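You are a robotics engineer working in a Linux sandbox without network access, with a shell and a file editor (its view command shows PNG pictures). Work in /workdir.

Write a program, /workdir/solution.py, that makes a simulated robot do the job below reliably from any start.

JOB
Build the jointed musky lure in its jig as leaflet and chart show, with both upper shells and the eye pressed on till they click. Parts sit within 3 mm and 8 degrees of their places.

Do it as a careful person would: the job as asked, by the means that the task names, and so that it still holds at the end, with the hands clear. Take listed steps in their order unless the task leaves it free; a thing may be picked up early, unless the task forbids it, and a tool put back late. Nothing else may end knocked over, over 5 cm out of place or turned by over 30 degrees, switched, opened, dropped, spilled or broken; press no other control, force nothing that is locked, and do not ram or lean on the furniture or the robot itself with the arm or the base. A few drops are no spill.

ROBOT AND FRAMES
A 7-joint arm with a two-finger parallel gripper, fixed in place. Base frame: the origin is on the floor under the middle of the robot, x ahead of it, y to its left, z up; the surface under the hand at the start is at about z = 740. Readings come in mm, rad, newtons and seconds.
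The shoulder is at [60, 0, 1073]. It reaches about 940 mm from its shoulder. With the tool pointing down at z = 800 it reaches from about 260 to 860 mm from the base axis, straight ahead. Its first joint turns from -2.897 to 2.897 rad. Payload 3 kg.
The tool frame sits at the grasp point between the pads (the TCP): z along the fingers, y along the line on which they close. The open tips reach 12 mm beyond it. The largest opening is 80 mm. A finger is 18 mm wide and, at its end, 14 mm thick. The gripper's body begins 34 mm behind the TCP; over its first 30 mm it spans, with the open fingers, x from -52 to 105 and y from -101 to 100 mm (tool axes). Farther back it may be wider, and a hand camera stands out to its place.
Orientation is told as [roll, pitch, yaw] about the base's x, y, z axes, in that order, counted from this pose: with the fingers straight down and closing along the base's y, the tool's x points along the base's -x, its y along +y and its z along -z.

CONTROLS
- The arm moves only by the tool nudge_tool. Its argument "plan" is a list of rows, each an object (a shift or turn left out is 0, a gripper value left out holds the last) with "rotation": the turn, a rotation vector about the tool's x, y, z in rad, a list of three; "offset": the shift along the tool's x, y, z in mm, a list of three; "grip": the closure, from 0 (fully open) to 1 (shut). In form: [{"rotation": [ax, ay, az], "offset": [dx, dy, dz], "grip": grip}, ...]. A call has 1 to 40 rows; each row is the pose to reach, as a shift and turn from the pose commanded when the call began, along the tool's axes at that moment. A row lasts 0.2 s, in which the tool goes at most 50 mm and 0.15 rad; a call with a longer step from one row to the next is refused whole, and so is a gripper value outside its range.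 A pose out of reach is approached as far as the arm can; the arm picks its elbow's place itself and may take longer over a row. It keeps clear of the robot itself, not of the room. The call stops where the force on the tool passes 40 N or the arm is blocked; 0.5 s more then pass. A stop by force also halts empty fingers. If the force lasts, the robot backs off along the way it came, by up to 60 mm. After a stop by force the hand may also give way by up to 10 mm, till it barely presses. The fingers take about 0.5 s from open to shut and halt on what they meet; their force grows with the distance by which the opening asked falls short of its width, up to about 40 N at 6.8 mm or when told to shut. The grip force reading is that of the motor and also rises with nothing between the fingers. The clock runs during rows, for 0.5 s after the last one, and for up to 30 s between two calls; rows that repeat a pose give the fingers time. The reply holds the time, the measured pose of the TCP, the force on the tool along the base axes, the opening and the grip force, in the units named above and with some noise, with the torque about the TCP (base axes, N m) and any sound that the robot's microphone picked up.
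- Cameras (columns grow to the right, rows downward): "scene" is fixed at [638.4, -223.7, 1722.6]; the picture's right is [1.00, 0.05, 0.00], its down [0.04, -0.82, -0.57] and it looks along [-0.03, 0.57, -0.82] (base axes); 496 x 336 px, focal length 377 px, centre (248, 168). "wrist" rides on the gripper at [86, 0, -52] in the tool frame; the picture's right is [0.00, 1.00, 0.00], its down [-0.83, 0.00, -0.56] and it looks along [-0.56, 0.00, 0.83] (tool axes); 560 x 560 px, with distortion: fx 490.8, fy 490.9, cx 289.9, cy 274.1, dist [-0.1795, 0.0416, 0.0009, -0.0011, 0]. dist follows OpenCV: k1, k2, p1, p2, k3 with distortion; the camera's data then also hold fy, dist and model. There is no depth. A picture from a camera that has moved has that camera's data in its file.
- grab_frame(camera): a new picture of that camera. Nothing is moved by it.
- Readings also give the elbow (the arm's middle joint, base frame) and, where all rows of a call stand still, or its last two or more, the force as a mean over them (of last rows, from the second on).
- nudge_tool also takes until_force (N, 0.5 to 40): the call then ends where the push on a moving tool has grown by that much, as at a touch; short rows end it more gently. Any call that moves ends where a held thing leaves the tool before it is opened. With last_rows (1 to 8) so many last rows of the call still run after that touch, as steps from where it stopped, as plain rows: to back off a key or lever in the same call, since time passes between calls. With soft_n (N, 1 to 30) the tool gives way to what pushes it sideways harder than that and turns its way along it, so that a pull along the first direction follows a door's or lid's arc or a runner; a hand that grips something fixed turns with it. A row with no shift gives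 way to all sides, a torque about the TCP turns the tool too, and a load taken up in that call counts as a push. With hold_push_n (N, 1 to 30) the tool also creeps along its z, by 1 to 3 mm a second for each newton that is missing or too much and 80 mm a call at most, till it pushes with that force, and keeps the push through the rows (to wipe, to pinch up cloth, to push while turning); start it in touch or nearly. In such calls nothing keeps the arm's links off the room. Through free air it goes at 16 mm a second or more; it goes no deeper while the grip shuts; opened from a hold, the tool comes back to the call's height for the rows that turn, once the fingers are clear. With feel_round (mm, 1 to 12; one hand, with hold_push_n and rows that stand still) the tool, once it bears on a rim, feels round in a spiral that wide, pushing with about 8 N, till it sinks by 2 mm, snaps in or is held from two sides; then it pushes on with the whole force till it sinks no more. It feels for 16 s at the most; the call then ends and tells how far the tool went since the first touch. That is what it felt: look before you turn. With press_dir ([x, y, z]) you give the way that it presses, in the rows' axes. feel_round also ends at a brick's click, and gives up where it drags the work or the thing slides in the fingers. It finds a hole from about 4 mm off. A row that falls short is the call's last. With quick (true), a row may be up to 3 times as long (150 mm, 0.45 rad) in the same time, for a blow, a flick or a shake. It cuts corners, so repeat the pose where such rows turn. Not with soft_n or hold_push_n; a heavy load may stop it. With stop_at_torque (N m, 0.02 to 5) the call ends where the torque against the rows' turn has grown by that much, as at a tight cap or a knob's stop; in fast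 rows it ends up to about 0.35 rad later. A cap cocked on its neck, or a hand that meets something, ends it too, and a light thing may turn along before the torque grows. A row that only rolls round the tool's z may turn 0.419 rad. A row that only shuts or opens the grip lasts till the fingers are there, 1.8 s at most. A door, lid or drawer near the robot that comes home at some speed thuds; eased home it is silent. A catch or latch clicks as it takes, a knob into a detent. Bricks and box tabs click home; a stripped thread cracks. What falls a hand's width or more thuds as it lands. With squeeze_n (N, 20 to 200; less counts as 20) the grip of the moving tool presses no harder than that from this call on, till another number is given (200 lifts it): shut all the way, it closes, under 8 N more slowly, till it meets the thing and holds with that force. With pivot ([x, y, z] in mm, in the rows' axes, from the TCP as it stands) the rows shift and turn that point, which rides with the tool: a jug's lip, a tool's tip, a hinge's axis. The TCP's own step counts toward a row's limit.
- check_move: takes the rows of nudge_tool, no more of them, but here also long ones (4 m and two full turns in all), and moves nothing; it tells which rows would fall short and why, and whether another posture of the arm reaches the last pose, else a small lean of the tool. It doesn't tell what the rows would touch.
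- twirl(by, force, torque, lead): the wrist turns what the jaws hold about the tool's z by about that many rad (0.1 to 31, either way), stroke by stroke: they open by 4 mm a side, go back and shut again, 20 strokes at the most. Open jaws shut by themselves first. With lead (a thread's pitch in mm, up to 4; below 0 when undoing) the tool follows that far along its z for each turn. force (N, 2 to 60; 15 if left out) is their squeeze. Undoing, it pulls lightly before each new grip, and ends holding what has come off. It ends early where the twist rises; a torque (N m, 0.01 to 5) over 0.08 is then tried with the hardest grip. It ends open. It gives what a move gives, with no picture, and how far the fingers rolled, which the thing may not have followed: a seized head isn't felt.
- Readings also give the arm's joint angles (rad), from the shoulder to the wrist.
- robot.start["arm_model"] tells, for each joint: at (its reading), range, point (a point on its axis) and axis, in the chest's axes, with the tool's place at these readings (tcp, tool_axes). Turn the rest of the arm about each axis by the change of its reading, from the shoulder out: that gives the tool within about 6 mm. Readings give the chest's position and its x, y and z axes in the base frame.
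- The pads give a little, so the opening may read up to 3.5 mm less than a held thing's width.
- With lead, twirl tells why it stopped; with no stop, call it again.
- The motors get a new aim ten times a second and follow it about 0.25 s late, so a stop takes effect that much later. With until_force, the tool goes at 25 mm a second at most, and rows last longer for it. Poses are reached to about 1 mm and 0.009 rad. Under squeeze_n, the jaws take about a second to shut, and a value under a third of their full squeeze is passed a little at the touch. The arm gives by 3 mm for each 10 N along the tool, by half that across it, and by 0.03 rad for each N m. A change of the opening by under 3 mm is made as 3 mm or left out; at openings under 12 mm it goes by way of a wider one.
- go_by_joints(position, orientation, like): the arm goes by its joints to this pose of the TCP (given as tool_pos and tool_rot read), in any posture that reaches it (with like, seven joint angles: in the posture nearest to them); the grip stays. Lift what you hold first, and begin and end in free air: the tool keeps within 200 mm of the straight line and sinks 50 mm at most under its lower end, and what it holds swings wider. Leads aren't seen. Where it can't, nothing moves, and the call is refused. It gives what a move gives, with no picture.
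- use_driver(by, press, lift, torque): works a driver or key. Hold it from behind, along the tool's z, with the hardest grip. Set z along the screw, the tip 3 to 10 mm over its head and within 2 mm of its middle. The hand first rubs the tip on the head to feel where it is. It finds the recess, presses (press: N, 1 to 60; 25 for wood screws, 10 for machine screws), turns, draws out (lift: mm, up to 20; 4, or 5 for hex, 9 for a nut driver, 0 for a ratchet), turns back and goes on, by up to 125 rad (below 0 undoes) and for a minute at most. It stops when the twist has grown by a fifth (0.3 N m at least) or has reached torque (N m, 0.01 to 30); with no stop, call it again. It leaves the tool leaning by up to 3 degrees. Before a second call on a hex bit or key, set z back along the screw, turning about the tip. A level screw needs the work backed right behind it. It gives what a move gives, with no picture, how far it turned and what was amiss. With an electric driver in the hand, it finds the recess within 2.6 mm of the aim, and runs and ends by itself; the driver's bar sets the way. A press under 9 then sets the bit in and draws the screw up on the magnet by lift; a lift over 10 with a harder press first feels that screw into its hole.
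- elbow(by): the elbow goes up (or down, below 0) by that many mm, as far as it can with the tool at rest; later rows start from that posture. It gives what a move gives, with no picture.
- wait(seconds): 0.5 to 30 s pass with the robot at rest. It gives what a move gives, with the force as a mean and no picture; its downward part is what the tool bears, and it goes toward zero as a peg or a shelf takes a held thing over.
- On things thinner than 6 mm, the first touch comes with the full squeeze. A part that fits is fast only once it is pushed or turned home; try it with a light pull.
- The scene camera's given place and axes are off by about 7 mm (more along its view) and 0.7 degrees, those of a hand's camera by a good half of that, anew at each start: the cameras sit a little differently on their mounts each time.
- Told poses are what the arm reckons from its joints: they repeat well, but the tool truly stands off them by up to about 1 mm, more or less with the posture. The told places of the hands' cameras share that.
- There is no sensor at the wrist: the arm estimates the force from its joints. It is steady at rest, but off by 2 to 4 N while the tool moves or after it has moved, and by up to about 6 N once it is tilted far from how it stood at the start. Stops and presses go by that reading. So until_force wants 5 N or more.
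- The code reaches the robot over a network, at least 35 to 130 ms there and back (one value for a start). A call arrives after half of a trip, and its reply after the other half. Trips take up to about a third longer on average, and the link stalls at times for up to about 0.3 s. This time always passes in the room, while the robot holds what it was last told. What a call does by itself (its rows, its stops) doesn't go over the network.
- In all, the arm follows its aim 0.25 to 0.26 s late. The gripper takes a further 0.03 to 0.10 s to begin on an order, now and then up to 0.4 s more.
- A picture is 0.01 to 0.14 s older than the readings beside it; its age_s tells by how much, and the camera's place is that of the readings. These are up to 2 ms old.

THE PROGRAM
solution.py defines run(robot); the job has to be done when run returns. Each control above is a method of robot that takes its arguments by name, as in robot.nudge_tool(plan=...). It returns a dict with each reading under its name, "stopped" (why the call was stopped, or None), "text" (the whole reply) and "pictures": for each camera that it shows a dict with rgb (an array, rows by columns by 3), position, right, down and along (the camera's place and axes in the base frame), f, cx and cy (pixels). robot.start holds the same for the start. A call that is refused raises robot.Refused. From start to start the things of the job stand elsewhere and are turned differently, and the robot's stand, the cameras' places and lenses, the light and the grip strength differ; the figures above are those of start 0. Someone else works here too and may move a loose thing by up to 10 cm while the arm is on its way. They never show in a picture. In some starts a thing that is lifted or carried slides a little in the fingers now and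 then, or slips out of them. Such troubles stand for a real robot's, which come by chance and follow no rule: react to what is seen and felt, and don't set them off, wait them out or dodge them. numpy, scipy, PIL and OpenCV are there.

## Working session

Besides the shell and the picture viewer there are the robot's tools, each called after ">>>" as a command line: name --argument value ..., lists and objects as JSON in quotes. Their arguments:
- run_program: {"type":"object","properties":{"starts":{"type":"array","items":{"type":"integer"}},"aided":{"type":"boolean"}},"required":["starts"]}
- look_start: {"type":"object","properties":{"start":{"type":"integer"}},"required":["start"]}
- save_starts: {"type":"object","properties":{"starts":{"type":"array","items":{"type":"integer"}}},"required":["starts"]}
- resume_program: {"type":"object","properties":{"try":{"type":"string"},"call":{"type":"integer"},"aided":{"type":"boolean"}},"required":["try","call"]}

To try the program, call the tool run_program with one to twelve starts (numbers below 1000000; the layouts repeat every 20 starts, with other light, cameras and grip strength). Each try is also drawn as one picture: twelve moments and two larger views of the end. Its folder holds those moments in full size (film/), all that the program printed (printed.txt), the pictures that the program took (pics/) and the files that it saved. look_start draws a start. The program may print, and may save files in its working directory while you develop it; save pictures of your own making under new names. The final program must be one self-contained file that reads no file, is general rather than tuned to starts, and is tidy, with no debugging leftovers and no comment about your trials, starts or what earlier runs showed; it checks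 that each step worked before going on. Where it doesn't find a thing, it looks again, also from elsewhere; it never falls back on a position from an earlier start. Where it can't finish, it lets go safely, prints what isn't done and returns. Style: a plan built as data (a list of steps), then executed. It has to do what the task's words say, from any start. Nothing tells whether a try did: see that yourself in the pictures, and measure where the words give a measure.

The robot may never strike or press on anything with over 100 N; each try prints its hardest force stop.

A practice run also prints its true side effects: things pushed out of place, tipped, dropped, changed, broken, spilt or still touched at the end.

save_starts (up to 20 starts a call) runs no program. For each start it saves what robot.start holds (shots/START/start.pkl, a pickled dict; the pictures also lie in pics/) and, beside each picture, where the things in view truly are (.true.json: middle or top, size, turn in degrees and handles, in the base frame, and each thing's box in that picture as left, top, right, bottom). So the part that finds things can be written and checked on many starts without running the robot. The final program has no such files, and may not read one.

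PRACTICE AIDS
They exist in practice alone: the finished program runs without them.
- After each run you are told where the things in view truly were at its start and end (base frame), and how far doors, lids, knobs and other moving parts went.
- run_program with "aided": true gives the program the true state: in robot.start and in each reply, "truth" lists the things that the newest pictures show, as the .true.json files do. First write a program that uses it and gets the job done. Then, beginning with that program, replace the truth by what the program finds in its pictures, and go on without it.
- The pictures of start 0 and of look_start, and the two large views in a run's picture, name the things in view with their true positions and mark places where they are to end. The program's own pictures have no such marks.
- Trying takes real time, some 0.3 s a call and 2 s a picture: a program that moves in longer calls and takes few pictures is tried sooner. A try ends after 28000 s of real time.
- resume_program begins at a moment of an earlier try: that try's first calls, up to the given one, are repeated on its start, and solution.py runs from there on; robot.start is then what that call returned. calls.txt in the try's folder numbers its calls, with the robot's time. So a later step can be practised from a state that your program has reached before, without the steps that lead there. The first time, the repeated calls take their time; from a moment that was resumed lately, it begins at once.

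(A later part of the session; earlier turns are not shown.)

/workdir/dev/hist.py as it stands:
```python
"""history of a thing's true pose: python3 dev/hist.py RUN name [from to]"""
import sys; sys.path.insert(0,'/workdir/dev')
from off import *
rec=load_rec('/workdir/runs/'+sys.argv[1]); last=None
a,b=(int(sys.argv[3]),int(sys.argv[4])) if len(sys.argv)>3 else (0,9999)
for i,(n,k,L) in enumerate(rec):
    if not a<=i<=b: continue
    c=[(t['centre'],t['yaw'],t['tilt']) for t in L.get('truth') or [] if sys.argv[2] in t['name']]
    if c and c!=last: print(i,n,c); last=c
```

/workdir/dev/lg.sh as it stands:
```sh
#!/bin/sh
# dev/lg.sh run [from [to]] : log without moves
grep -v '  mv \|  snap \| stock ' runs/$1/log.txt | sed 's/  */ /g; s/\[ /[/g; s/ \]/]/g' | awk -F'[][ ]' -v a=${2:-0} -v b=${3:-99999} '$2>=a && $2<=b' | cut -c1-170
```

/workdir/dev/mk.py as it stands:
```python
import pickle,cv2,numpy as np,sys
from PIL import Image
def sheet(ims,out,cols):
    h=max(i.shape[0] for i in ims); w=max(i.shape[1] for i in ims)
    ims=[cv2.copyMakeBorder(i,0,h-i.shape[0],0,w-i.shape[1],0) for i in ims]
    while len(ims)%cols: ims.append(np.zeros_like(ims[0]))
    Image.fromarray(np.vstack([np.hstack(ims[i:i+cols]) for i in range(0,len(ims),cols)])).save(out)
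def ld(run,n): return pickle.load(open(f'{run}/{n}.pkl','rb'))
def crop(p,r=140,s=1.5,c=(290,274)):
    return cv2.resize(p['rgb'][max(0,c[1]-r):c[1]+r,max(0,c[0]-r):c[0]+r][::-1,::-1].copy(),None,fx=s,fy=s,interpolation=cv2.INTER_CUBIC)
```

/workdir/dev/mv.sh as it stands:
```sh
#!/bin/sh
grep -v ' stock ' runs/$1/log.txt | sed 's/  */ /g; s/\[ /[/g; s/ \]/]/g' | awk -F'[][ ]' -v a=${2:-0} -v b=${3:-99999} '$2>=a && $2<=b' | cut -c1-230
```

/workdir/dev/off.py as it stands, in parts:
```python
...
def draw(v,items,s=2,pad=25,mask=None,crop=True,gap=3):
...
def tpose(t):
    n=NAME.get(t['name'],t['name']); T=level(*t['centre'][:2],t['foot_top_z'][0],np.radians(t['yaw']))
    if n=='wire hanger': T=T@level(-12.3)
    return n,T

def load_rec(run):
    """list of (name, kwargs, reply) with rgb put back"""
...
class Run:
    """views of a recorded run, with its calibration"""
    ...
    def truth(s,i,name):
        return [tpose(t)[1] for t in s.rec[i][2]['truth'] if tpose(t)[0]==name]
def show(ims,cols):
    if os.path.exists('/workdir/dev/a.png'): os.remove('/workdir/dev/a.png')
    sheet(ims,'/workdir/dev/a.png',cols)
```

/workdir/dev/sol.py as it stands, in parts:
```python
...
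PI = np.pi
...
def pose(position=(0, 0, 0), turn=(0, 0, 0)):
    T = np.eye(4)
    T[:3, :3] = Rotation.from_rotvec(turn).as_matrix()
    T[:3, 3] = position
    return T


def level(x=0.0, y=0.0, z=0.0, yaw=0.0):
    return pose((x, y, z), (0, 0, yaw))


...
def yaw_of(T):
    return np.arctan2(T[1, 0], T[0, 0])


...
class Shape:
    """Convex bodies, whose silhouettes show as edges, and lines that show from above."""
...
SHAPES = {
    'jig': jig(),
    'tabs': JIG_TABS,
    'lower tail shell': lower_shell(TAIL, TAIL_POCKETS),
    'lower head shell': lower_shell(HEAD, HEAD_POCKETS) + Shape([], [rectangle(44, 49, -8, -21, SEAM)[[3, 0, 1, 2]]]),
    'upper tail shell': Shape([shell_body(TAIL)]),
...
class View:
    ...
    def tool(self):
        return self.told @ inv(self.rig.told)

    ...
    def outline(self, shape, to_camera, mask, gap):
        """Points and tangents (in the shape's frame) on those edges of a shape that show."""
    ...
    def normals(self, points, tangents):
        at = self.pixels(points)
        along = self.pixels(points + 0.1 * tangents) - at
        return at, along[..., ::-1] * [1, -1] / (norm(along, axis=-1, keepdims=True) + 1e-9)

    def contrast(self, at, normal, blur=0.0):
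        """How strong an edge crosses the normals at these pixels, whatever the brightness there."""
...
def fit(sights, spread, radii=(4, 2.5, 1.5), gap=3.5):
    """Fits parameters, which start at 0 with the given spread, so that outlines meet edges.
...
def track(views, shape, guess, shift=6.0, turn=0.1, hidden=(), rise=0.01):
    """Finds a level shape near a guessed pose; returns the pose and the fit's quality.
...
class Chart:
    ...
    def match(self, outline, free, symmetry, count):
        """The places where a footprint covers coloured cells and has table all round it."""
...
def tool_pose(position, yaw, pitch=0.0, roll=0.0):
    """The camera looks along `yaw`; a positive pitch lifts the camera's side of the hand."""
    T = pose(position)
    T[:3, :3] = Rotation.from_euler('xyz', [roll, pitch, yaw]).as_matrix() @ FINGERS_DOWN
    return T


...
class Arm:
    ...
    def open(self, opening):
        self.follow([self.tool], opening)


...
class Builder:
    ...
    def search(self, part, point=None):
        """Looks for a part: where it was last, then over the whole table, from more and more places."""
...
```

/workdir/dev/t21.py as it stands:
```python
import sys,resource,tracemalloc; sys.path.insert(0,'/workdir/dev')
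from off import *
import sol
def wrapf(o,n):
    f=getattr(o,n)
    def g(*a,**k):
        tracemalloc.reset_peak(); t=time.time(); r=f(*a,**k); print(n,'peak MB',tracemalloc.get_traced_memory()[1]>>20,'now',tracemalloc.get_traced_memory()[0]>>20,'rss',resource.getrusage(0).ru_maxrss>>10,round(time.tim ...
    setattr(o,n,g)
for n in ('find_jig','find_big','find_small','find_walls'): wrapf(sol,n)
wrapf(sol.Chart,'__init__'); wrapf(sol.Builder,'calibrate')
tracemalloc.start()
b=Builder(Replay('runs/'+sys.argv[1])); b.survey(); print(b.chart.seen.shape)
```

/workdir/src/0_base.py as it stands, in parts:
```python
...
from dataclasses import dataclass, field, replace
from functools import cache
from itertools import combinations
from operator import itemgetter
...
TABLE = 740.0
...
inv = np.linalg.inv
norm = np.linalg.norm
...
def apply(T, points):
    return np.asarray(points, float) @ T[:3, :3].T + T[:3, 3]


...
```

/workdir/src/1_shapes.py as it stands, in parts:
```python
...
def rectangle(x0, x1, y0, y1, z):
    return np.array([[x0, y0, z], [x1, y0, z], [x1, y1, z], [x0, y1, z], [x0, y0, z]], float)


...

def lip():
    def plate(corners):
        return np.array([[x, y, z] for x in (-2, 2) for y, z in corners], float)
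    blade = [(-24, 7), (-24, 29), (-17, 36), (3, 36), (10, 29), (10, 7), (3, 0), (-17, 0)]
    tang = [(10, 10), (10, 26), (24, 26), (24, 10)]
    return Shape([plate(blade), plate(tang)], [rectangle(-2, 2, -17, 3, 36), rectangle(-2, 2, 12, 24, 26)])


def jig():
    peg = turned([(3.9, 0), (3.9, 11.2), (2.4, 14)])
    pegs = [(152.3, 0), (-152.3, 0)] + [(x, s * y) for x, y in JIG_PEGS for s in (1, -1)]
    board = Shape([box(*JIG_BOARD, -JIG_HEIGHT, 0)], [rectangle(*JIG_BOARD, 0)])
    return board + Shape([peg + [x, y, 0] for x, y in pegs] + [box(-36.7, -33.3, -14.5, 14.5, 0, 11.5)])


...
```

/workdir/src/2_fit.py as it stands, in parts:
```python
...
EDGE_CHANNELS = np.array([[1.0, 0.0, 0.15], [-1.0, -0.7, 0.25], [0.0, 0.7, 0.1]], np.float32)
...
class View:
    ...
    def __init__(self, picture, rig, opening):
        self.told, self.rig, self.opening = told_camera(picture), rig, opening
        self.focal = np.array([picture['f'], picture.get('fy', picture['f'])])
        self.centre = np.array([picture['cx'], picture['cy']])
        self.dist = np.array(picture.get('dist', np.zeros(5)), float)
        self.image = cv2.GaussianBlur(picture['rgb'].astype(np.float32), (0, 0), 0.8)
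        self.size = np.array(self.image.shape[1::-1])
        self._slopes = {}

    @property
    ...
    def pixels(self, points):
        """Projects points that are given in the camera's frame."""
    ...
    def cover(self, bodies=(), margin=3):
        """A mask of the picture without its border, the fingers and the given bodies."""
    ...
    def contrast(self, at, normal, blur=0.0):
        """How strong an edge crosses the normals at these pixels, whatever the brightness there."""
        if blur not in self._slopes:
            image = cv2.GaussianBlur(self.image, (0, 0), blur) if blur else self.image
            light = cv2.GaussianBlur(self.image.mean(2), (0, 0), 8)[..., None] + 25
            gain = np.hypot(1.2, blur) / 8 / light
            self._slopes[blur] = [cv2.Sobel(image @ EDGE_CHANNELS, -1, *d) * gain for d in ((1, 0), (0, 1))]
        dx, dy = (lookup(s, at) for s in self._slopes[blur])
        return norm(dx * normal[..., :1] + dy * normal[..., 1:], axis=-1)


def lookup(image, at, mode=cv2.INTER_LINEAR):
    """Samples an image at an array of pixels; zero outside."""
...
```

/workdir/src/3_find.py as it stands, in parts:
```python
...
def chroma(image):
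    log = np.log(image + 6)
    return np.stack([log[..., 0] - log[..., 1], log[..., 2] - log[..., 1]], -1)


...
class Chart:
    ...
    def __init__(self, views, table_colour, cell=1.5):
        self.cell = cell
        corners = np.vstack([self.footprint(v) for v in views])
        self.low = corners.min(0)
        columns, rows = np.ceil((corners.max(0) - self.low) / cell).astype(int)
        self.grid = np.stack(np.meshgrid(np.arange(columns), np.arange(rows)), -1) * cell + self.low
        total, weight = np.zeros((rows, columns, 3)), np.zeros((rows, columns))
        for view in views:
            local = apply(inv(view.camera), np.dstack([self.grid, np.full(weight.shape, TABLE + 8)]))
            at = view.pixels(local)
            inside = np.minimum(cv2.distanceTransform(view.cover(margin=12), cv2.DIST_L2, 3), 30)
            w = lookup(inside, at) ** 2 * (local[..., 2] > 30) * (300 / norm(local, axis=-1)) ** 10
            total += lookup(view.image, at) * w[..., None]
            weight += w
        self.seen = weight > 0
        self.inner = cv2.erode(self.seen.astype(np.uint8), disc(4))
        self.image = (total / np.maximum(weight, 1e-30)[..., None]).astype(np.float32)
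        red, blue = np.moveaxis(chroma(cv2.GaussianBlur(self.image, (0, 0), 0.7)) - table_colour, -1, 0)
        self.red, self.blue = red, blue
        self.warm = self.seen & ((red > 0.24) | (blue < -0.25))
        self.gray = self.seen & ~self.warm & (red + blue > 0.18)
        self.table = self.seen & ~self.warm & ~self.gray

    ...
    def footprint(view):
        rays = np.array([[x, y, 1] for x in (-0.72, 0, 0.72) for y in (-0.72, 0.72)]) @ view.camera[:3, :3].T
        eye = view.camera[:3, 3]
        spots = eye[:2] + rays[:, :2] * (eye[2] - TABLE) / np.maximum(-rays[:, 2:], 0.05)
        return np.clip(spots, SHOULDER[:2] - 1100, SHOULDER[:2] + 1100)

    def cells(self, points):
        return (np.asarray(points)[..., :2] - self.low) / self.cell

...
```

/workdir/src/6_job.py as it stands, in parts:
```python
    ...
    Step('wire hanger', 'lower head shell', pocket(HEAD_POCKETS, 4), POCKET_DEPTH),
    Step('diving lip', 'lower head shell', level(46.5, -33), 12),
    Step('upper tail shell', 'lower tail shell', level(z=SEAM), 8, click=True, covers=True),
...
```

```bash
cd /workdir && (dmesg 2>/dev/null | tail -5); python3 - <<'E'
def sub(f,a,b):
    s=open(f).read(); assert s.count(a)>=1,(f,a); open(f,'w').write(s.replace(a,b,1))
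sub('src/0_base.py',"from functools import cache\n","from functools import cache, lru_cache\n")
f='src/2_fit.py'
sub(f,"        self._slopes = {}\n","")
sub(f,'''        if blur not in self._slopes:
            image = cv2.GaussianBlur(self.image, (0, 0), blur) if blur else self.image
            light = cv2.GaussianBlur(self.image.mean(2), (0, 0), 8)[..., None] + 25
            gain = np.hypot(1.2, blur) / 8 / light
            self._slopes[blur] = [cv2.Sobel(image @ EDGE_CHANNELS, -1, *d) * gain for d in ((1, 0), (0, 1))]
        dx, dy = (lookup(s, at) for s in self._slopes[blur])
        return norm(dx * normal[..., :1] + dy * normal[..., 1:], axis=-1)
''','''        dx, dy = (lookup(s, at) for s in slopes(self, blur))
        return norm(dx * normal[..., :1] + dy * normal[..., 1:], axis=-1)


@lru_cache(8)
def slopes(view, blur):
    image = cv2.transform(cv2.GaussianBlur(view.image, (0, 0), blur) if blur else view.image, EDGE_CHANNELS.T)
    return [cv2.Sobel(image, -1, *d, scale=np.hypot(1.2, blur) / 8) / view.light for d in ((1, 0), (0, 1))]
''')
sub(f,"        self.size = np.array","        self.light = cv2.GaussianBlur(self.image.mean(2), (0, 0), 8)[..., None] + 25\n        self.size = np.array")
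f='src/3_find.py'
s=open(f).read(); a=s.index("        self.grid = np.stack"); b=s.index("        self.seen = weight > 0")
s=s[:a]+'''        self.grid = (np.stack(np.meshgrid(np.arange(columns), np.arange(rows)), -1) * cell + self.low).astype(np.float32)
        total, weight = np.zeros((rows, columns, 3), np.float32), np.zeros((rows, columns), np.float32)
        for view in views:
            (left, top), (right, bottom) = np.sort(self.cells(self.footprint(view)), 0)[[0, -1]].astype(int)
            window = np.s_[top:bottom, left:right]
            local = apply(inv(view.camera), np.dstack([self.grid[window], np.full(weight[window].shape, TABLE + 8)]))
            at = view.pixels(local.astype(np.float32))
            inside = np.minimum(cv2.distanceTransform(view.cover(margin=12), cv2.DIST_L2, 3), 30)
            w = lookup(inside, at) ** 2 * (local[..., 2] > 30) * (300 / norm(local, axis=-1)) ** 10
            total[window] += lookup(view.image, at) * w[..., None]
            weight[window] += w
'''+s[b:]
open(f,'w').write(s)
sub(f,"""        self.image = (total / np.maximum(weight, 1e-30)[..., None]).astype(np.float32)
        red, blue = np.moveaxis(chroma(cv2.GaussianBlur(self.image, (0, 0), 0.7)) - table_colour, -1, 0)
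""","""        image = cv2.GaussianBlur(total / np.maximum(weight, 1e-30)[..., None], (0, 0), 0.7)
        red, blue = np.moveaxis(chroma(image) - table_colour, -1, 0)
""")
E
grep -n "chart.image\|\.image" src/*.py | cut -c1-140; python3 dev/t21.py 013_start6
```

```text
src/2_fit.py:34:        self.image = cv2.GaussianBlur(picture['rgb'].astype(np.float32), (0, 0), 0.8)
src/2_fit.py:35:        self.light = cv2.GaussianBlur(self.image.mean(2), (0, 0), 8)[..., None] + 25
src/2_fit.py:36:        self.size = np.array(self.image.shape[1::-1])
src/2_fit.py:109:    image = cv2.transform(cv2.GaussianBlur(view.image, (0, 0), blur) if blur else view.image, EDGE_CHANNELS.T)
src/3_find.py:13:    values = np.vstack([chroma(v.image[::4, ::4])[v.cover()[::4, ::4] > 0] for v in views])
src/3_find.py:37:            total[window] += lookup(view.image, at) * w[..., None]
__init__ peak MB 151 now 70 rss 274 0.4
find_jig peak MB 120 now 98 rss 274 0.5
calibrate peak MB 189 now 121 rss 306 1.5
__init__ peak MB 227 now 149 rss 350 0.3
find_big peak MB 172 now 130 rss 350 2.0
find_small peak MB 156 now 130 rss 351 3.3
find_walls peak MB 194 now 130 rss 351 0.3
(1184, 1180)
```

```bash
cd /workdir && cat > dev/t22.py <<'E'
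import sys; sys.path.insert(0,'/workdir/dev')
from off import *
D=[]
for run,i,seated in (('013_start7',191,1),('013_start10',193,1),('013_start3',240,1),('013_start8',204,1),('013_start7',176,0),('013_start10',178,0),('013_start3',223,0),('013_start8',187,0)):
    r=Run(run); v=r.view(i); T=r.truth(i,'diving lip')[0]
    T=track([v],SHAPES['diving lip'],T,3,.05)[0]; D.append([v,T,seated])
def make(p):
    y0,y1,y2,y3,y4,zc,zt,top,t=p
    def face(a,b): return np.array([[-t,*a],[t,*a],[t,*b],[-t,*b],[-t,*a]],float)
    return Shape([],[face((y1,top),(y2,top)),face((y3,zt),(y4,zt)),face((y0,zc),(y1,top))[[3,0,1,2]],face((y3,zc),(y2,top))[[3,0,1,2]]])
p=np.array([-24,-17,1.3,8,23,29,26,36,2.])
def score(p,upd=False):
    S=make(p); q=[]
    for d in D:
        v,T,_=d; x,qq,n=fit([(v,v.cover(),S,lambda x,v:inv(v.camera)@T@level(*x))],[2,2,.01,.05],(5,3,2),gap=2.5)
        T2=T@level(*x); P,t=v.outline(S,inv(v.camera)@T2,v.cover(),1.5); C=inv(v.camera)@T2
        at,nm=v.normals(apply(C,P),t@C[:3,:3].T); q.append(np.sqrt(v.contrast(at,nm)).mean())
        if upd: d[1]=T2
    return np.mean(q)
best=score(p,True)
for st in (1,.5,.25):
    for _ in range(2):
        for k in range(len(p)):
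            if k==7: continue
            for s in (1,-1):
                q=p.copy(); q[k]+=s*st*(0.3 if k==8 else 1); c=score(q)
                if c>best: best,p=c,q; break
        best=score(p,True)
    print(best,p)
show([draw(v,[(make(p),T)],s=3,pad=20,gap=5) for v,T,_ in D[::2]],2)
E
python3 dev/t22.py
```

```text
0.38338853338407963 [-24.  -17.    1.3   8.   22.   28.   26.   36.    2. ]
0.3860716962053502 [-24.5 -17.5   1.3   8.   22.   28.   26.   36.    2. ]
0.38957042558293836 [-24.25 -17.25   1.55   8.    22.    28.    26.    36.     1.93]
```

View /workdir/dev/a.png

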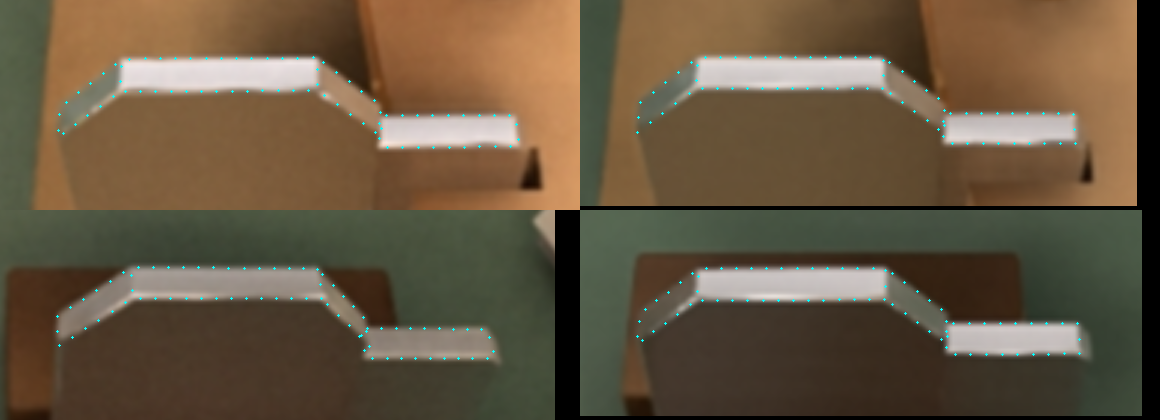

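```bash
cd /workdir && python3 - <<'E'
def sub(f,a,b):
    s=open(f).read(); assert s.count(a)>=1,(f,a); open(f,'w').write(s.replace(a,b,1))
f='src/1_shapes.py'
s=open(f).read(); a=s.index("def lip():"); b=s.index("def jig():")
s=s[:a]+'''def lip():
    """A clear plate, of which mainly the upper edge shows; blade and tang are symmetric about z = 18."""
    blade, tang = [(-24, 28), (-17, 36), (1.7, 36), (8.3, 28)], [(8.3, 26), (22.3, 26), (24, 24.3)]
    bodies = [np.array([[x, y, h] for x in (-2, 2) for y, z in top for h in (z, 36 - z)], float) for top in (blade, tang)]
    chamfers = [np.array([[x, *a], [x, *b]], float) for x in (-2, 2) for a, b in (blade[:2], blade[2:])]
    return Shape(bodies, [rectangle(-2, 2, -17, 1.7, 36), rectangle(-2, 2, 8.3, 22.3, 26)] + chamfers)


'''+s[b:]
open(f,'w').write(s)
sub('src/6_job.py',"level(46.5, -33)","level(46.5, -32.8)")
E
cat > dev/t23.py <<'E'
import sys,re; sys.path.insert(0,'/workdir/dev')
from off import *
for run in sys.argv[1:]:
    r=Run(run); lines=open(f'runs/{run}/log.txt').read().split('===== diving lip')[1].split('=====')[0].split('\n'); out=[]
    for line in lines:
        m=re.match(r'\[(\d+) \d+s\] (look|shut|in hand|check)',line)
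        if not m: continue
        i=int(m.group(1)); v=r.view(i); k=m.group(2); t=[t for t in r.rec[i][2]['truth'] if t['name']=='diving lip'][0]; T0=tpose(t)[1]
        if k=='look': T,q=track([v],SHAPES['block with lip'],level(*T0[:2,3],745,yaw_of(T0)),4,.05); P=T
        elif k=='shut':
            g=v.tool; P=level(*(P[:3,3]-g[:3,1]*(g[:3,1]@(P-g)[:3,3])),yaw_of(g)+np.round((yaw_of(P)-yaw_of(g))/(PI/2))*PI/2)
            T,q=track([v],SHAPES['diving lip'],P,(0,3),0); H=inv(v.tool)@T
        elif k=='in hand': P=v.tool@H; T,q=track([v],SHAPES['diving lip'],P,(0,3),0)
        else:
            S=track([v],SHAPES['lower head shell'],r.truth(i,'lower head shell')[0],3,.02)[0]; P=S@level(46.5,-32.8); T,q=track([v],SHAPES['diving lip'],P,4,.1)
        d=inv(P)@T; e=(inv(T0)@T)[:2,3]
        out.append(f"{k[:4]} q{q:.2f} ({d[0,3]:.1f},{d[1,3]:.1f}) e({e[0]:.1f},{e[1]:.1f})"+(f" T{t['tilt']} {t['foot_top_z']}" if t['tilt']>1 else ''))
        if len(out)>5 or 'TROUBLE' in line: break
    print(run[4:],' | '.join(out))
E
python3 dev/t23.py 013_start3 013_start7 013_start8 013_start10 013_start12 012_start0 012_start1 012_start16; python3 dev/hist.py 013_start5 lip 196 226; dev/mv.sh 013_start5 217 222 | cut -c1-120
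```

```text
start3 look q0.58 (0.0,0.0) e(-0.8,1.2) | look q0.72 (0.0,0.0) e(-1.1,1.7) | shut q0.81 (-0.0,-0.9) e(-0.1,1.1) | in h q0.65 (-0.0,0.0) e(-1.1,0.3) | chec q0.71 (0.0,-0.4) e(-0.5,1.2)
start7 look q0.58 (0.0,-0.0) e(0.7,-0.9) | look q0.68 (0.0,0.0) e(-0.1,-1.1) | shut q0.95 (-0.0,0.6) e(0.2,-0.5) | in h q0.93 (-0.0,0.0) e(-0.3,-1.1) | chec q0.69 (-0.1,-1.0) e(0.0,-0.6) | chec q0.74 (-0.6,-1.5) e(-0.2,-1.0)
start8 look q0.58 (0.0,0.0) e(0.5,0.6) | look q0.58 (-0.0,0.0) e(-0.2,0.2) | shut q0.76 (0.0,-0.2) e(0.3,0.8) | in h q0.73 (0.0,0.0) e(-0.5,0.5) | chec q0.69 (0.2,-0.2) e(0.5,0.9)
start10 look q0.54 (0.0,0.0) e(0.1,-0.8) | look q0.55 (0.0,0.0) e(-0.2,-1.3) | shut q0.53 (0.0,0.8) e(-0.7,-0.6) | in h q0.57 (0.0,-3.7) e(0.3,-4.0) | chec q0.69 (0.6,-1.1) e(0.7,-0.4) | chec q0.75 (-0.3,-1.6) e(0.3,-1.6)
start12 look q0.51 (-0.0,0.0) e(-0.5,0.4) | look q0.62 (-0.0,0.0) e(-0.8,0.8) | shut q0.80 (0.0,-0.8) e(-1.0,0.1) | in h q0.72 (0.0,0.1) e(-0.5,-0.1) | chec q0.70 (-1.6,-3.5) e(0.1,0.7) | chec q0.69 (-2.4,-3.8) e(-0.5,0.1)
start0 look q0.56 (0.0,0.0) e(-1.4,-0.1) | look q0.62 (0.0,0.0) e(-1.3,0.3) | shut q0.87 (-0.0,-0.3) e(-0.7,-0.4) | in h q0.63 (-0.0,0.1) e(-0.8,0.6) | chec q0.77 (-0.6,-0.7) e(-0.7,0.4)
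start1 look q0.52 (0.0,0.0) e(1.3,1.2) | look q0.62 (0.0,0.0) e(0.7,1.0) | shut q0.86 (-0.0,-0.6) e(0.2,-0.4) | in h q0.82 (-0.0,0.1) e(0.1,0.1) | chec q0.81 (-0.1,0.1) e(0.9,-0.1)
start16 look q0.55 (0.0,0.0) e(1.7,1.7) | look q0.66 (0.0,0.0) e(1.5,1.4) | shut q0.73 (0.0,-0.4) e(0.9,1.0) | in h q0.64 (0.0,0.1) e(2.1,0.3) | chec q0.54 (-1.5,-3.3) e(0.5,0.0) T5 [752.0, 788.0] | look q0.00 (-0.0,0.0) e(-0.0,0.0) T5 [752.0, 788.0]
196 nudge_tool [([624.0, 468.0, 763.0], -43.0, 0)]
197 nudge_tool [([624.0, 468.0, 763.0], -43.0, 1)]
199 nudge_tool [([624.0, 468.0, 783.0], -43.0, 1)]
200 nudge_tool [([506.0, 401.0, 798.0], -44.0, 3)]
201 grab_frame [([507.0, 401.0, 798.0], -44.0, 3)]
202 nudge_tool [([506.0, 401.0, 824.0], -44.0, 3)]
203 nudge_tool [([487.0, 275.0, 774.0], -45.0, 2)]
204 nudge_tool [([488.0, 276.0, 758.0], -44.0, 2)]
205 nudge_tool [([488.0, 275.0, 758.0], -44.0, 0)]
213 nudge_tool [([488.0, 275.0, 758.0], -44.0, 1)]
215 nudge_tool [([487.0, 275.0, 778.0], -44.0, 1)]
216 nudge_tool [([506.0, 403.0, 802.0], -45.0, 1)]
218 nudge_tool [([506.0, 402.0, 786.0], -45.0, 1)]
219 nudge_tool [([505.0, 401.0, 770.0], -45.0, 1)]
220 nudge_tool [([506.0, 400.0, 770.0], -44.0, 7)]
221 nudge_tool [([506.0, 400.0, 770.0], -44.0, 6)]
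[217 409s] snap [-0.3 0.2 0.1]
[217 409s] in hand 0.65 0.69 [-1.44 -0. 0.] -0.0 | true [0.6 1.2] dz 0.1 dyaw 0 tilt 1
[217 409s] refit lower head shell 0.8 [0.24 -0.24] -0.08 | true [-0.9 1.2] dz 0.0 dyaw 0 tilt 0
[218 412s] mv [499.9 396.7 803.9] err [0.5 0.5 -0.1] F [-1.4, 0.8, 0.7] w 3.2 q 0.14 0.03
[219 415s] mv [498.2 395.4 787.8] err [-0.6 -0.4 7.8] F [0.8, 0.4, 1.1] w 3.2 q 0.13 0.04 stopped in row 12: the force o
[219 415s] proud -0.15
[220 416s] mv [498.2 395.4 787.7] err [0. 0. -0.1] F [0.8, 0.4, 1.0] w 11.2 q 0.13 0.04
[221 418s] mv [498. 395.5 841.8] err [-0.3 0.3 -0.9] F [-0.4, 1.0, -2.2] w 11.2 q 0.16 0.02
[222 422s] mv [506.7 402.8 847.6] err [0.7 -0.1 0.6] F [0.1, -0.1, -1.7] w 79.9 q 0.45 -1.38
```

```bash
cd /workdir && for s in 3 8 12; do dev/lg.sh 013_start$s | awk '/===== upper tail/{f=1} f' | grep -v 'choose\|look\|shut' | cut -c1-110; python3 dev/rel.py 013_start$s; done; dev/mv.sh 013_start11 38 53 | cut -c1-210
```

```text
[240 393s] ===== upper tail shell
[249 406s] in hand 0.88 0.83 [-0. -0.09 -0.] -0.11 | true [-0.7 1.4] dz 0.5 dyaw 0 tilt 0
[251 410s] proud 3.45
[252 415s] proud -0.25
[255 418s] check upper tail shell 0.82 [0.33 -1.51] -0.65 | true [-1. 1.6] dz 0.0 dyaw 0 tilt 0
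[255 418s] ===== upper head shell
[275 448s] in hand 0.8 0.86 [0.02 -0.02 0.01] -0.03 | true [-0.4 1.2] dz 0.9 dyaw -0 tilt 0
[277 452s] proud 6.17
[278 461s] proud 1.37
[283 468s] check upper head shell 0.79 [-0.52 -1.43] -0.21 | true [-0.4 0.9] dz 0.0 dyaw -0 tilt 0
[283 468s] ===== glass eye
[292 479s] in hand 0.96 0.99 [0.01 0. -0.] 0.0 | true [-0.5 1.3] dz 0.0 dyaw -159 tilt 0
[292 479s] refit upper head shell 0.57 [0.54 0.4] -0.47 | true [0.2 1.3] dz 0.0 dyaw -1 tilt 0
[294 484s] proud 0.93
[299 491s] refit upper head shell 0.48 [-0.21 0.5] 1.1 | true [-0. 1.8] dz 0.0 dyaw 0 tilt 0
[299 491s] check glass eye 0.98 [-0.05 -0.08] -0.0 | true [-0. 1.3] dz 0.2 dyaw -160 tilt 0
301 link(0,2,z769,y-2) slug(-0,0,z769) hang(-0,-1,z769,y-1) hang(-1,0,z769) hang(-0,-1,z769,y-2) hang(-0,-0,z769,y-4) lip(-1,-3,z770) shel(0,0,z779,y-1) shel(0,0,z781,y-1)
[204 396s] ===== upper tail shell
[213 414s] in hand 0.57 0.7 [0.15 -0.39 -0.01] -0.3 | true [-0.1 0.5] dz 0.5 dyaw 1 tilt 3
[215 419s] proud 1.8
[221 431s] check upper tail shell 0.86 [-1.07 -0.43] 0.51 | true [-0.1 1.3] dz 0.0 dyaw 1 tilt 0
[221 431s] ===== upper head shell
[230 448s] in hand 0.81 0.85 [0.28 0.18 0.] 0.09 | true [2.4 0.] dz -0.5 dyaw 0 tilt 0
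[232 452s] proud 6.47
[233 462s] proud 1.27
[237 468s] check upper head shell 0.87 [-0. 1.04] 0.73 | true [0.3 1.4] dz 0.0 dyaw 0 tilt 0
[237 468s] ===== glass eye
[257 499s] in hand 0.97 0.96 [0. 0.02 -0.] 0.0 | true [1. 0.9] dz -0.1 dyaw 61 tilt 0
[257 499s] refit upper head shell 0.68 [1.18 0.07] -0.33 | true [1.5 1.5] dz 0.0 dyaw 0 tilt 0
[259 504s] proud 1.22
[264 511s] refit upper head shell 0.58 [-0.79 -0.24] 0.8 | true [0.7 1.3] dz 0.0 dyaw 1 tilt 0
[264 511s] check glass eye 0.97 [0.17 -0.48] -0.0 | true [0.8 0.6] dz 0.2 dyaw 62 tilt 0
266 link(-0,-0,z769,y1) cham(-0,1,z769) slug(-1,-1,z769) slug(-0,-0,z769) hang(1,0,z769,y-2) hang(-0,-2,z769,y-2) hang(-1,1,z769,y2) lip(0,-1,z770,y2) shel(-1,1,z779) shel(0,0,z781) eye(-0,1,z793)
[218 448s] ===== upper tail shell
[227 469s] in hand 0.91 0.86 [0.02 -0.01 0.01] -0.04 | true [-0.5 0.3] dz -0.1 dyaw 0 tilt 0
[229 474s] proud -0.09
[232 477s] check upper tail shell 0.82 [-0.47 -0.99] -0.18 | true [-0.5 1.1] dz 0.0 dyaw -0 tilt 0
[232 477s] ===== upper head shell
[241 496s] in hand 0.8 0.79 [0.02 -0.12 0.01] -0.1 | true [-0.5 0.7] dz 0.2 dyaw 0 tilt 0
[243 500s] proud 4.5
[244 505s] proud 0.1
[247 508s] check upper head shell 0.8 [-0.27 -0.14] -0.2 | true [0.3 0.6] dz 0.0 dyaw -0 tilt 0
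[247 508s] ===== glass eye
[256 522s] in hand 0.97 0.98 [0.01 -0.01 -0.] 0.0 | true [-0.2 0.7] dz -0.0 dyaw 147 tilt 0
[256 522s] refit upper head shell 0.55 [-0.32 -0.59] 0.52 | true [-0. 0.] dz 0.0 dyaw 0 tilt 0
[258 526s] proud 0.48
[263 533s] refit upper head shell 0.49 [0.83 0.17] -0.22 | true [-0.2 0.2] dz 0.0 dyaw 0 tilt 0
[263 533s] check glass eye 0.98 [0.04 -0.33] -0.0 | true [0.4 0.2] dz 0.2 dyaw 145 tilt 0
265 link(-0,-0,z769,y1) cham(0,-0,z769) slug(0,0,z769) slug(1,1,z769) hang(-0,-0,z769,y1) hang(-1,0,z769) hang(0,0,z769,y-3) lip(0,-4,z770) shel(0,0,z779) shel(0,0,z781) eye(-0,-1,z793)
[38 72s] snap [-0.1 -0. 0.1]
[38 72s] look lower head shell 0.88 moved [-0.58 -1.03] 0.25 | true [-0.3 1.2] dz -0.0 dyaw 0 tilt 0
[39 73s] mv [292.9 709. 788.2] err [-0.4 0.7 0.2] F [-0.6, 0.0, 2.0] w 75.9 q 0.53 -1.39
[40 76s] mv [293.5 707.4 755.5] err [0.2 -0.9 -0.5] F [0.1, -0.4, 1.2] w 75.9 q 0.51 -1.38
[41 77s] mv [293.6 707.3 755.6] err [0.1 -0.1 0.1] F [0.2, -0.6, 1.2] w 53.2 q 0.51 -1.38
[42 77s] snap [-0.3 0.2 0.3]
[42 77s] shut 53.2 53.98 0.68 [-0.53 0.04 -0.36] 0.28 | true [-0.5 1.4] dz -0.0 dyaw 0 tilt 0
[43 79s] mv [293. 707.6 775.8] err [-0.3 0.1 -0.1] F [-0.4, -0.1, -1.0] w 53.2 q 0.52 -1.38
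[44 87s] mv [560. 396.8 803.4] err [1. 0.6 1.5] F [-0.2, 0.7, -0.1] w 53.2 q -0.16 1.35
[45 87s] snap [-0.1 0.4 -0.5]
[45 87s] in hand 0.64 0.68 [-3.44 -0.06 0.02] -0.25 | true [0. 1.2] dz 0.0 dyaw 0 tilt 0
[45 87s] TROUBLE the lower head shell has slid in the fingers
[46 89s] mv [560. 396.9 827.8] err [0.1 -0.3 -0.1] F [-0.1, 0.0, -1.4] w 53.2 q -0.17 1.36
[47 92s] mv [614.3 231.1 793.1] err [-7.1 57.1 17.2] F [-1.0, 0.4, -0.3] w 0.0 q -0.04 0.38 stopped in row 9: the held thing left the tool; the commanded pose is now the measured one
[48 95s] mv [620.5 177.5 776.1] err [-0.5 0.3 0.2] F [-1.5, 0.9, 1.2] w 0.0 q -0.04 0.29
[49 97s] mv [621.8 176.9 752.6] err [0.8 -0.3 -0.3] F [-1.3, 0.7, 1.0] w 0.0 q -0.03 0.28
[50 99s] mv [621.8 176.9 752.7] err [0. 0. 0.1] F [-1.3, 0.4, 1.0] w 60.5 q -0.03 0.28
[51 101s] mv [620.4 176.9 807.2] err [-1.3 0.1 -0.5] F [0.7, -0.2, -0.7] w 60.5 q -0.04 0.29
[52 104s] mv [447.2 354.8 950.6] err [-0.3 -1.2 0.6] F [-0.2, -1.6, -0.3] w 79.5 q 0.21 0.04
[53 104s] snap [-0. -0.1 0.]
```

```bash
cd /workdir && cat > dev/t24.py <<'E'
"""does the commanded pose persist? lateral errors of the lowering moves"""
import sys,re; sys.path.insert(0,'/workdir/dev')
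from off import *
rows=[]
for run in sorted(glob.glob('runs/01[23]*')):
    rec=load_rec(run); C=None; prev=None; info=[]
    for i,(n,k,L) in enumerate(rec):
        if 'tool_pos' not in L or n=='grab_frame': info.append(None); continue
        r,p,y=L['tool_rot']; M=tool_pose(L['tool_pos'],y,p,r)
        if n=='nudge_tool' and C is not None:
            row=k['plan'][-1]; D=pose(row['offset'],row['rotation']); C2=C@D; G=prev@D
            info.append(dict(e_cmd=(M-C2)[:3,3],e_goal=(M-G)[:3,3],pre=(prev-C)[:3,3],move=(G-prev)[:3,3],stop=bool(L['stopped']),k=k,M=M))
            C=M if L['stopped'] or 'hold_push_n' in k or norm((M-C2)[:3,3])>3 else C2
        else: C=M; info.append(None)
        prev=M
    for i,d in enumerate(info):
        if d and not d['stop'] and norm(d['move'])>10 and norm(d['e_cmd'])<3: rows.append((0,d['pre'],d['e_cmd'],d['e_goal']))
for name,j in (('err vs persisting command',2),('err vs goal from measured',3)):
    E=np.array([r[j] for r in rows]); P=np.array([r[1] for r in rows])
    print(name,len(E),'std',E.std(0),'slope on previous error',[np.polyfit(P[:,a],E[:,a],1)[0].round(2) for a in range(3)])
# lowering moves
A=[]
for run in sorted(glob.glob('runs/01[23]*')):
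    lines=[l for l in open(run+'/log.txt')]
    for a,b,c in zip(lines,lines[1:],lines[2:]):
        if ' proud ' in c and ' mv ' in a and ' mv ' in b and 'first touch' not in b and 'first touch' not in a:
            e=[np.array(re.search(r'err \[(.*?)\]',l).group(1).split(),float) for l in (a,b)]
            A.append(np.r_[e[0][:2],e[0][:2]*-1+e[1][:2],float(c.split()[-1])])
A=np.array(A); print(len(A),'above err std',A[:,:2].std(0),'final err mean',A[:,2:4].mean(0),'std',A[:,2:4].std(0),'slope',[np.polyfit(A[:,a],A[:,2+a],1)[0].round(2) for a in range(2)])
E
python3 dev/t24.py
```

```text
err vs persisting command 1693 std [0.52 0.59 0.64] slope on previous error [np.float64(0.62), np.float64(0.74), np.float64(0.57)]
err vs goal from measured 1693 std [0.47 0.47 0.6 ] slope on previous error [np.float64(-0.28), np.float64(-0.22), np.float64(-0.3)]
144 above err std [0.41 0.37] final err mean [0.31 0.27] std [0.63 0.58] slope [np.float64(-1.27), np.float64(-1.18)]
```

```bash
cd /workdir && cat > dev/events.py <<'E'
"""slides and slips in aided runs"""
import sys,re; sys.path.insert(0,'/workdir/dev')
from off import *
tot=0;T_=0
for run in sorted(sum((glob.glob('/workdir/runs/'+a+'*') for a in sys.argv[1:]),[])):
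    rec=load_rec(run); txt=open(run+'/log.txt').read(); n=0; out=[]
    for m in re.finditer(r'\[(\d+) \d+s\] shut',txt):
        i=int(m.group(1)); ref=None
        for j in range(i,min(i+14,len(rec))):
            nm,k,L=rec[j]
            if nm!='nudge_tool': continue
            if k['plan'][0].get('grip',1)<1: break
            r,p,y=L['tool_rot']; M=tool_pose(L['tool_pos'],y,p,r); ts=L.get('truth') or []
            if ref is None:
                ts=[t for t in ts if t['name'] not in('slotted block','leaflet','lure chart')]
                if not ts: break
                t=min(ts,key=lambda t:norm(np.array(t['centre'])-M[:3,3])); name=t['name']; t0=rec[j-2][2]['clock']
                if norm(np.array(t['centre'])-M[:3,3])>45: break
                ref=(apply(inv(M),t['centre']),t['yaw']-np.degrees(y),t['tilt']); n+=1; continue
            ts=[t for t in ts if t['name']==name]
            if not ts: continue
            t=min(ts,key=lambda t:norm(np.array(t['centre'])-M[:3,3]))
            if 'until_force' in k and 'left' not in str(L['stopped']): break
            now=(apply(inv(M),t['centre']),t['yaw']-np.degrees(y),t['tilt']); d=now[0]-ref[0]; dy=(now[1]-ref[1]+180)%360-180
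            if 'left' in str(L['stopped']):
                out.append(f"   {j} SLIP {name} after {L['clock']-t0:.0f}s -> {t['centre']} tilt {t['tilt']} foot {t['foot_top_z']} tool {np.round(L['tool_pos'])}"); break
            if norm(d)>1.9 or abs(dy)>2.5 or abs(now[2]-ref[2])>2:
                out.append(f"   {j} slide {name} after {L['clock']-t0:.0f}s d {d.round(1)} yaw {dy:.0f} tilt {ref[2]}->{now[2]}"); ref=now
    print(run.split('/')[-1],'carries',n); 
    if out: print('\n'.join(out))
E
python3 dev/events.py 011 012 013
```

```text
011_start0 carries 1
011_start16 carries 1
011_start17 carries 10
011_start3 carries 21
   327 slide joint link after 6s d [0.4 0.5 0.8] yaw -5 tilt 0->0
   374 SLIP small ballast slug after 4s -> [586.0, 263.0, 748.0] tilt 0 foot [740.0, 756.0] tool [574. 305. 799.]
   474 SLIP wire hanger after 4s -> [489.0, 540.0, 751.0] tilt 11 foot [740.0, 763.0] tool [515. 524. 801.]
   510 slide wire hanger after 6s d [-0.6 -0.7  1.9] yaw 4 tilt 3->1
   626 SLIP upper head shell after 5s -> [680.0, 120.0, 751.0] tilt 0 foot [740.0, 762.0] tool [650. 105. 778.]
   663 slide upper head shell after 5s d [-2.2  0.3  0.6] yaw 1 tilt 0->0
012_start0 carries 18
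   45 slide lower head shell after 8s d [-4.2 -0.9 -0.1] yaw 1 tilt 0->0
   201 slide upper tail shell after 6s d [-5.8 -0.3  1.1] yaw -1 tilt 0->1
   235 SLIP upper head shell after 4s -> [863.0, 99.0, 751.0] tilt 0 foot [740.0, 762.0] tool [806.  38. 776.]
   246 slide upper head shell after 6s d [1.  0.4 4.3] yaw -0 tilt 0->1
012_start1 carries 15
012_start16 carries 15
012_start2 carries 16
   161 slide wire hanger after 8s d [-1.5 -1.2 -0.3] yaw -0 tilt 0->1
   175 SLIP wire hanger after 3s -> [468.0, 387.0, 751.0] tilt 11 foot [739.0, 762.0] tool [485. 390. 804.]
   265 slide upper tail shell after 6s d [ 2.1 -0.8 -0.6] yaw 0 tilt 0->0
013_start10 carries 19
   128 slide wire hanger after 7s d [ 1.  -0.   0.8] yaw 5 tilt 1->0
013_start11 carries 2
   44 slide lower head shell after 10s d [-2.8 -0.9 -0.4] yaw -0 tilt 0->0
   47 SLIP lower head shell after 15s -> [611.0, 248.0, 757.0] tilt 32 foot [730.0, 783.0] tool [615. 230. 794.]
013_start12 carries 16
   97 slide small ballast slug after 6s d [-1.3  0.4  1.4] yaw -3 tilt 0->0
   153 slide wire hanger after 10s d [ 1.1 -1.7 -0. ] yaw 0 tilt 0->0
013_start13 carries 13
   30 SLIP lower tail shell after 4s -> [376.0, 650.0, 749.0] tilt 0 foot [740.0, 758.0] tool [388. 638. 781.]
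   174 slide wire hanger after 11s d [-0.4 -0.2  3.2] yaw -2 tilt 1->4
   216 SLIP wire hanger after 6s -> [534.0, 511.0, 746.0] tilt 16 foot [733.0, 758.0] tool [556. 486. 804.]
013_start14 carries 0
013_start3 carries 17
   35 slide lower tail shell after 7s d [ 2.1  0.2 -0.4] yaw -0 tilt 0->1
013_start4 carries 9
   48 slide lower head shell after 6s d [ 4.2  0.2 -0.1] yaw -0 tilt 0->1
   120 SLIP large ballast slug after 3s -> [578.0, 570.0, 748.0] tilt 0 foot [740.0, 756.0] tool [577. 533. 789.]
   131 slide large ballast slug after 5s d [0.3 0.8 1.5] yaw -4 tilt 0->0
   145 SLIP large ballast slug after 4s -> [504.0, 369.0, 762.0] tilt 90 foot [749.0, 776.0] tool [549. 388. 811.]
013_start5 carries 14
   58 slide joint link after 8s d [-0.3 -2.3  0.3] yaw -0 tilt 0->0
   114 slide wire hanger after 6s d [-1.9 -0.3  1.9] yaw -0 tilt 0->2
   128 slide wire hanger after 8s d [-2.1 -1.2  1.3] yaw -0 tilt 0->1
   200 slide diving lip after 5s d [1.2 0.3 4.3] yaw -0 tilt 1->3
013_start6 carries 0
013_start7 carries 12
013_start8 carries 16
013_start9 carries 0
```

```bash
cd /workdir && ls && wc -l src/*.py && cat build.sh
```

```text
build.sh
dev
pics
runs
shots
solution.py
src
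start0
   73 src/0_base.py
  122 src/1_shapes.py
  230 src/2_fit.py
  227 src/3_find.py
  137 src/4_arm.py
  164 src/5_room.py
  480 src/6_job.py
 1433 total
#!/bin/sh
# ./build.sh [extra files appended for development]
cat src/[0-9]*.py > dev/sol.py
cat dev/sol.py "$@" > solution.py
```

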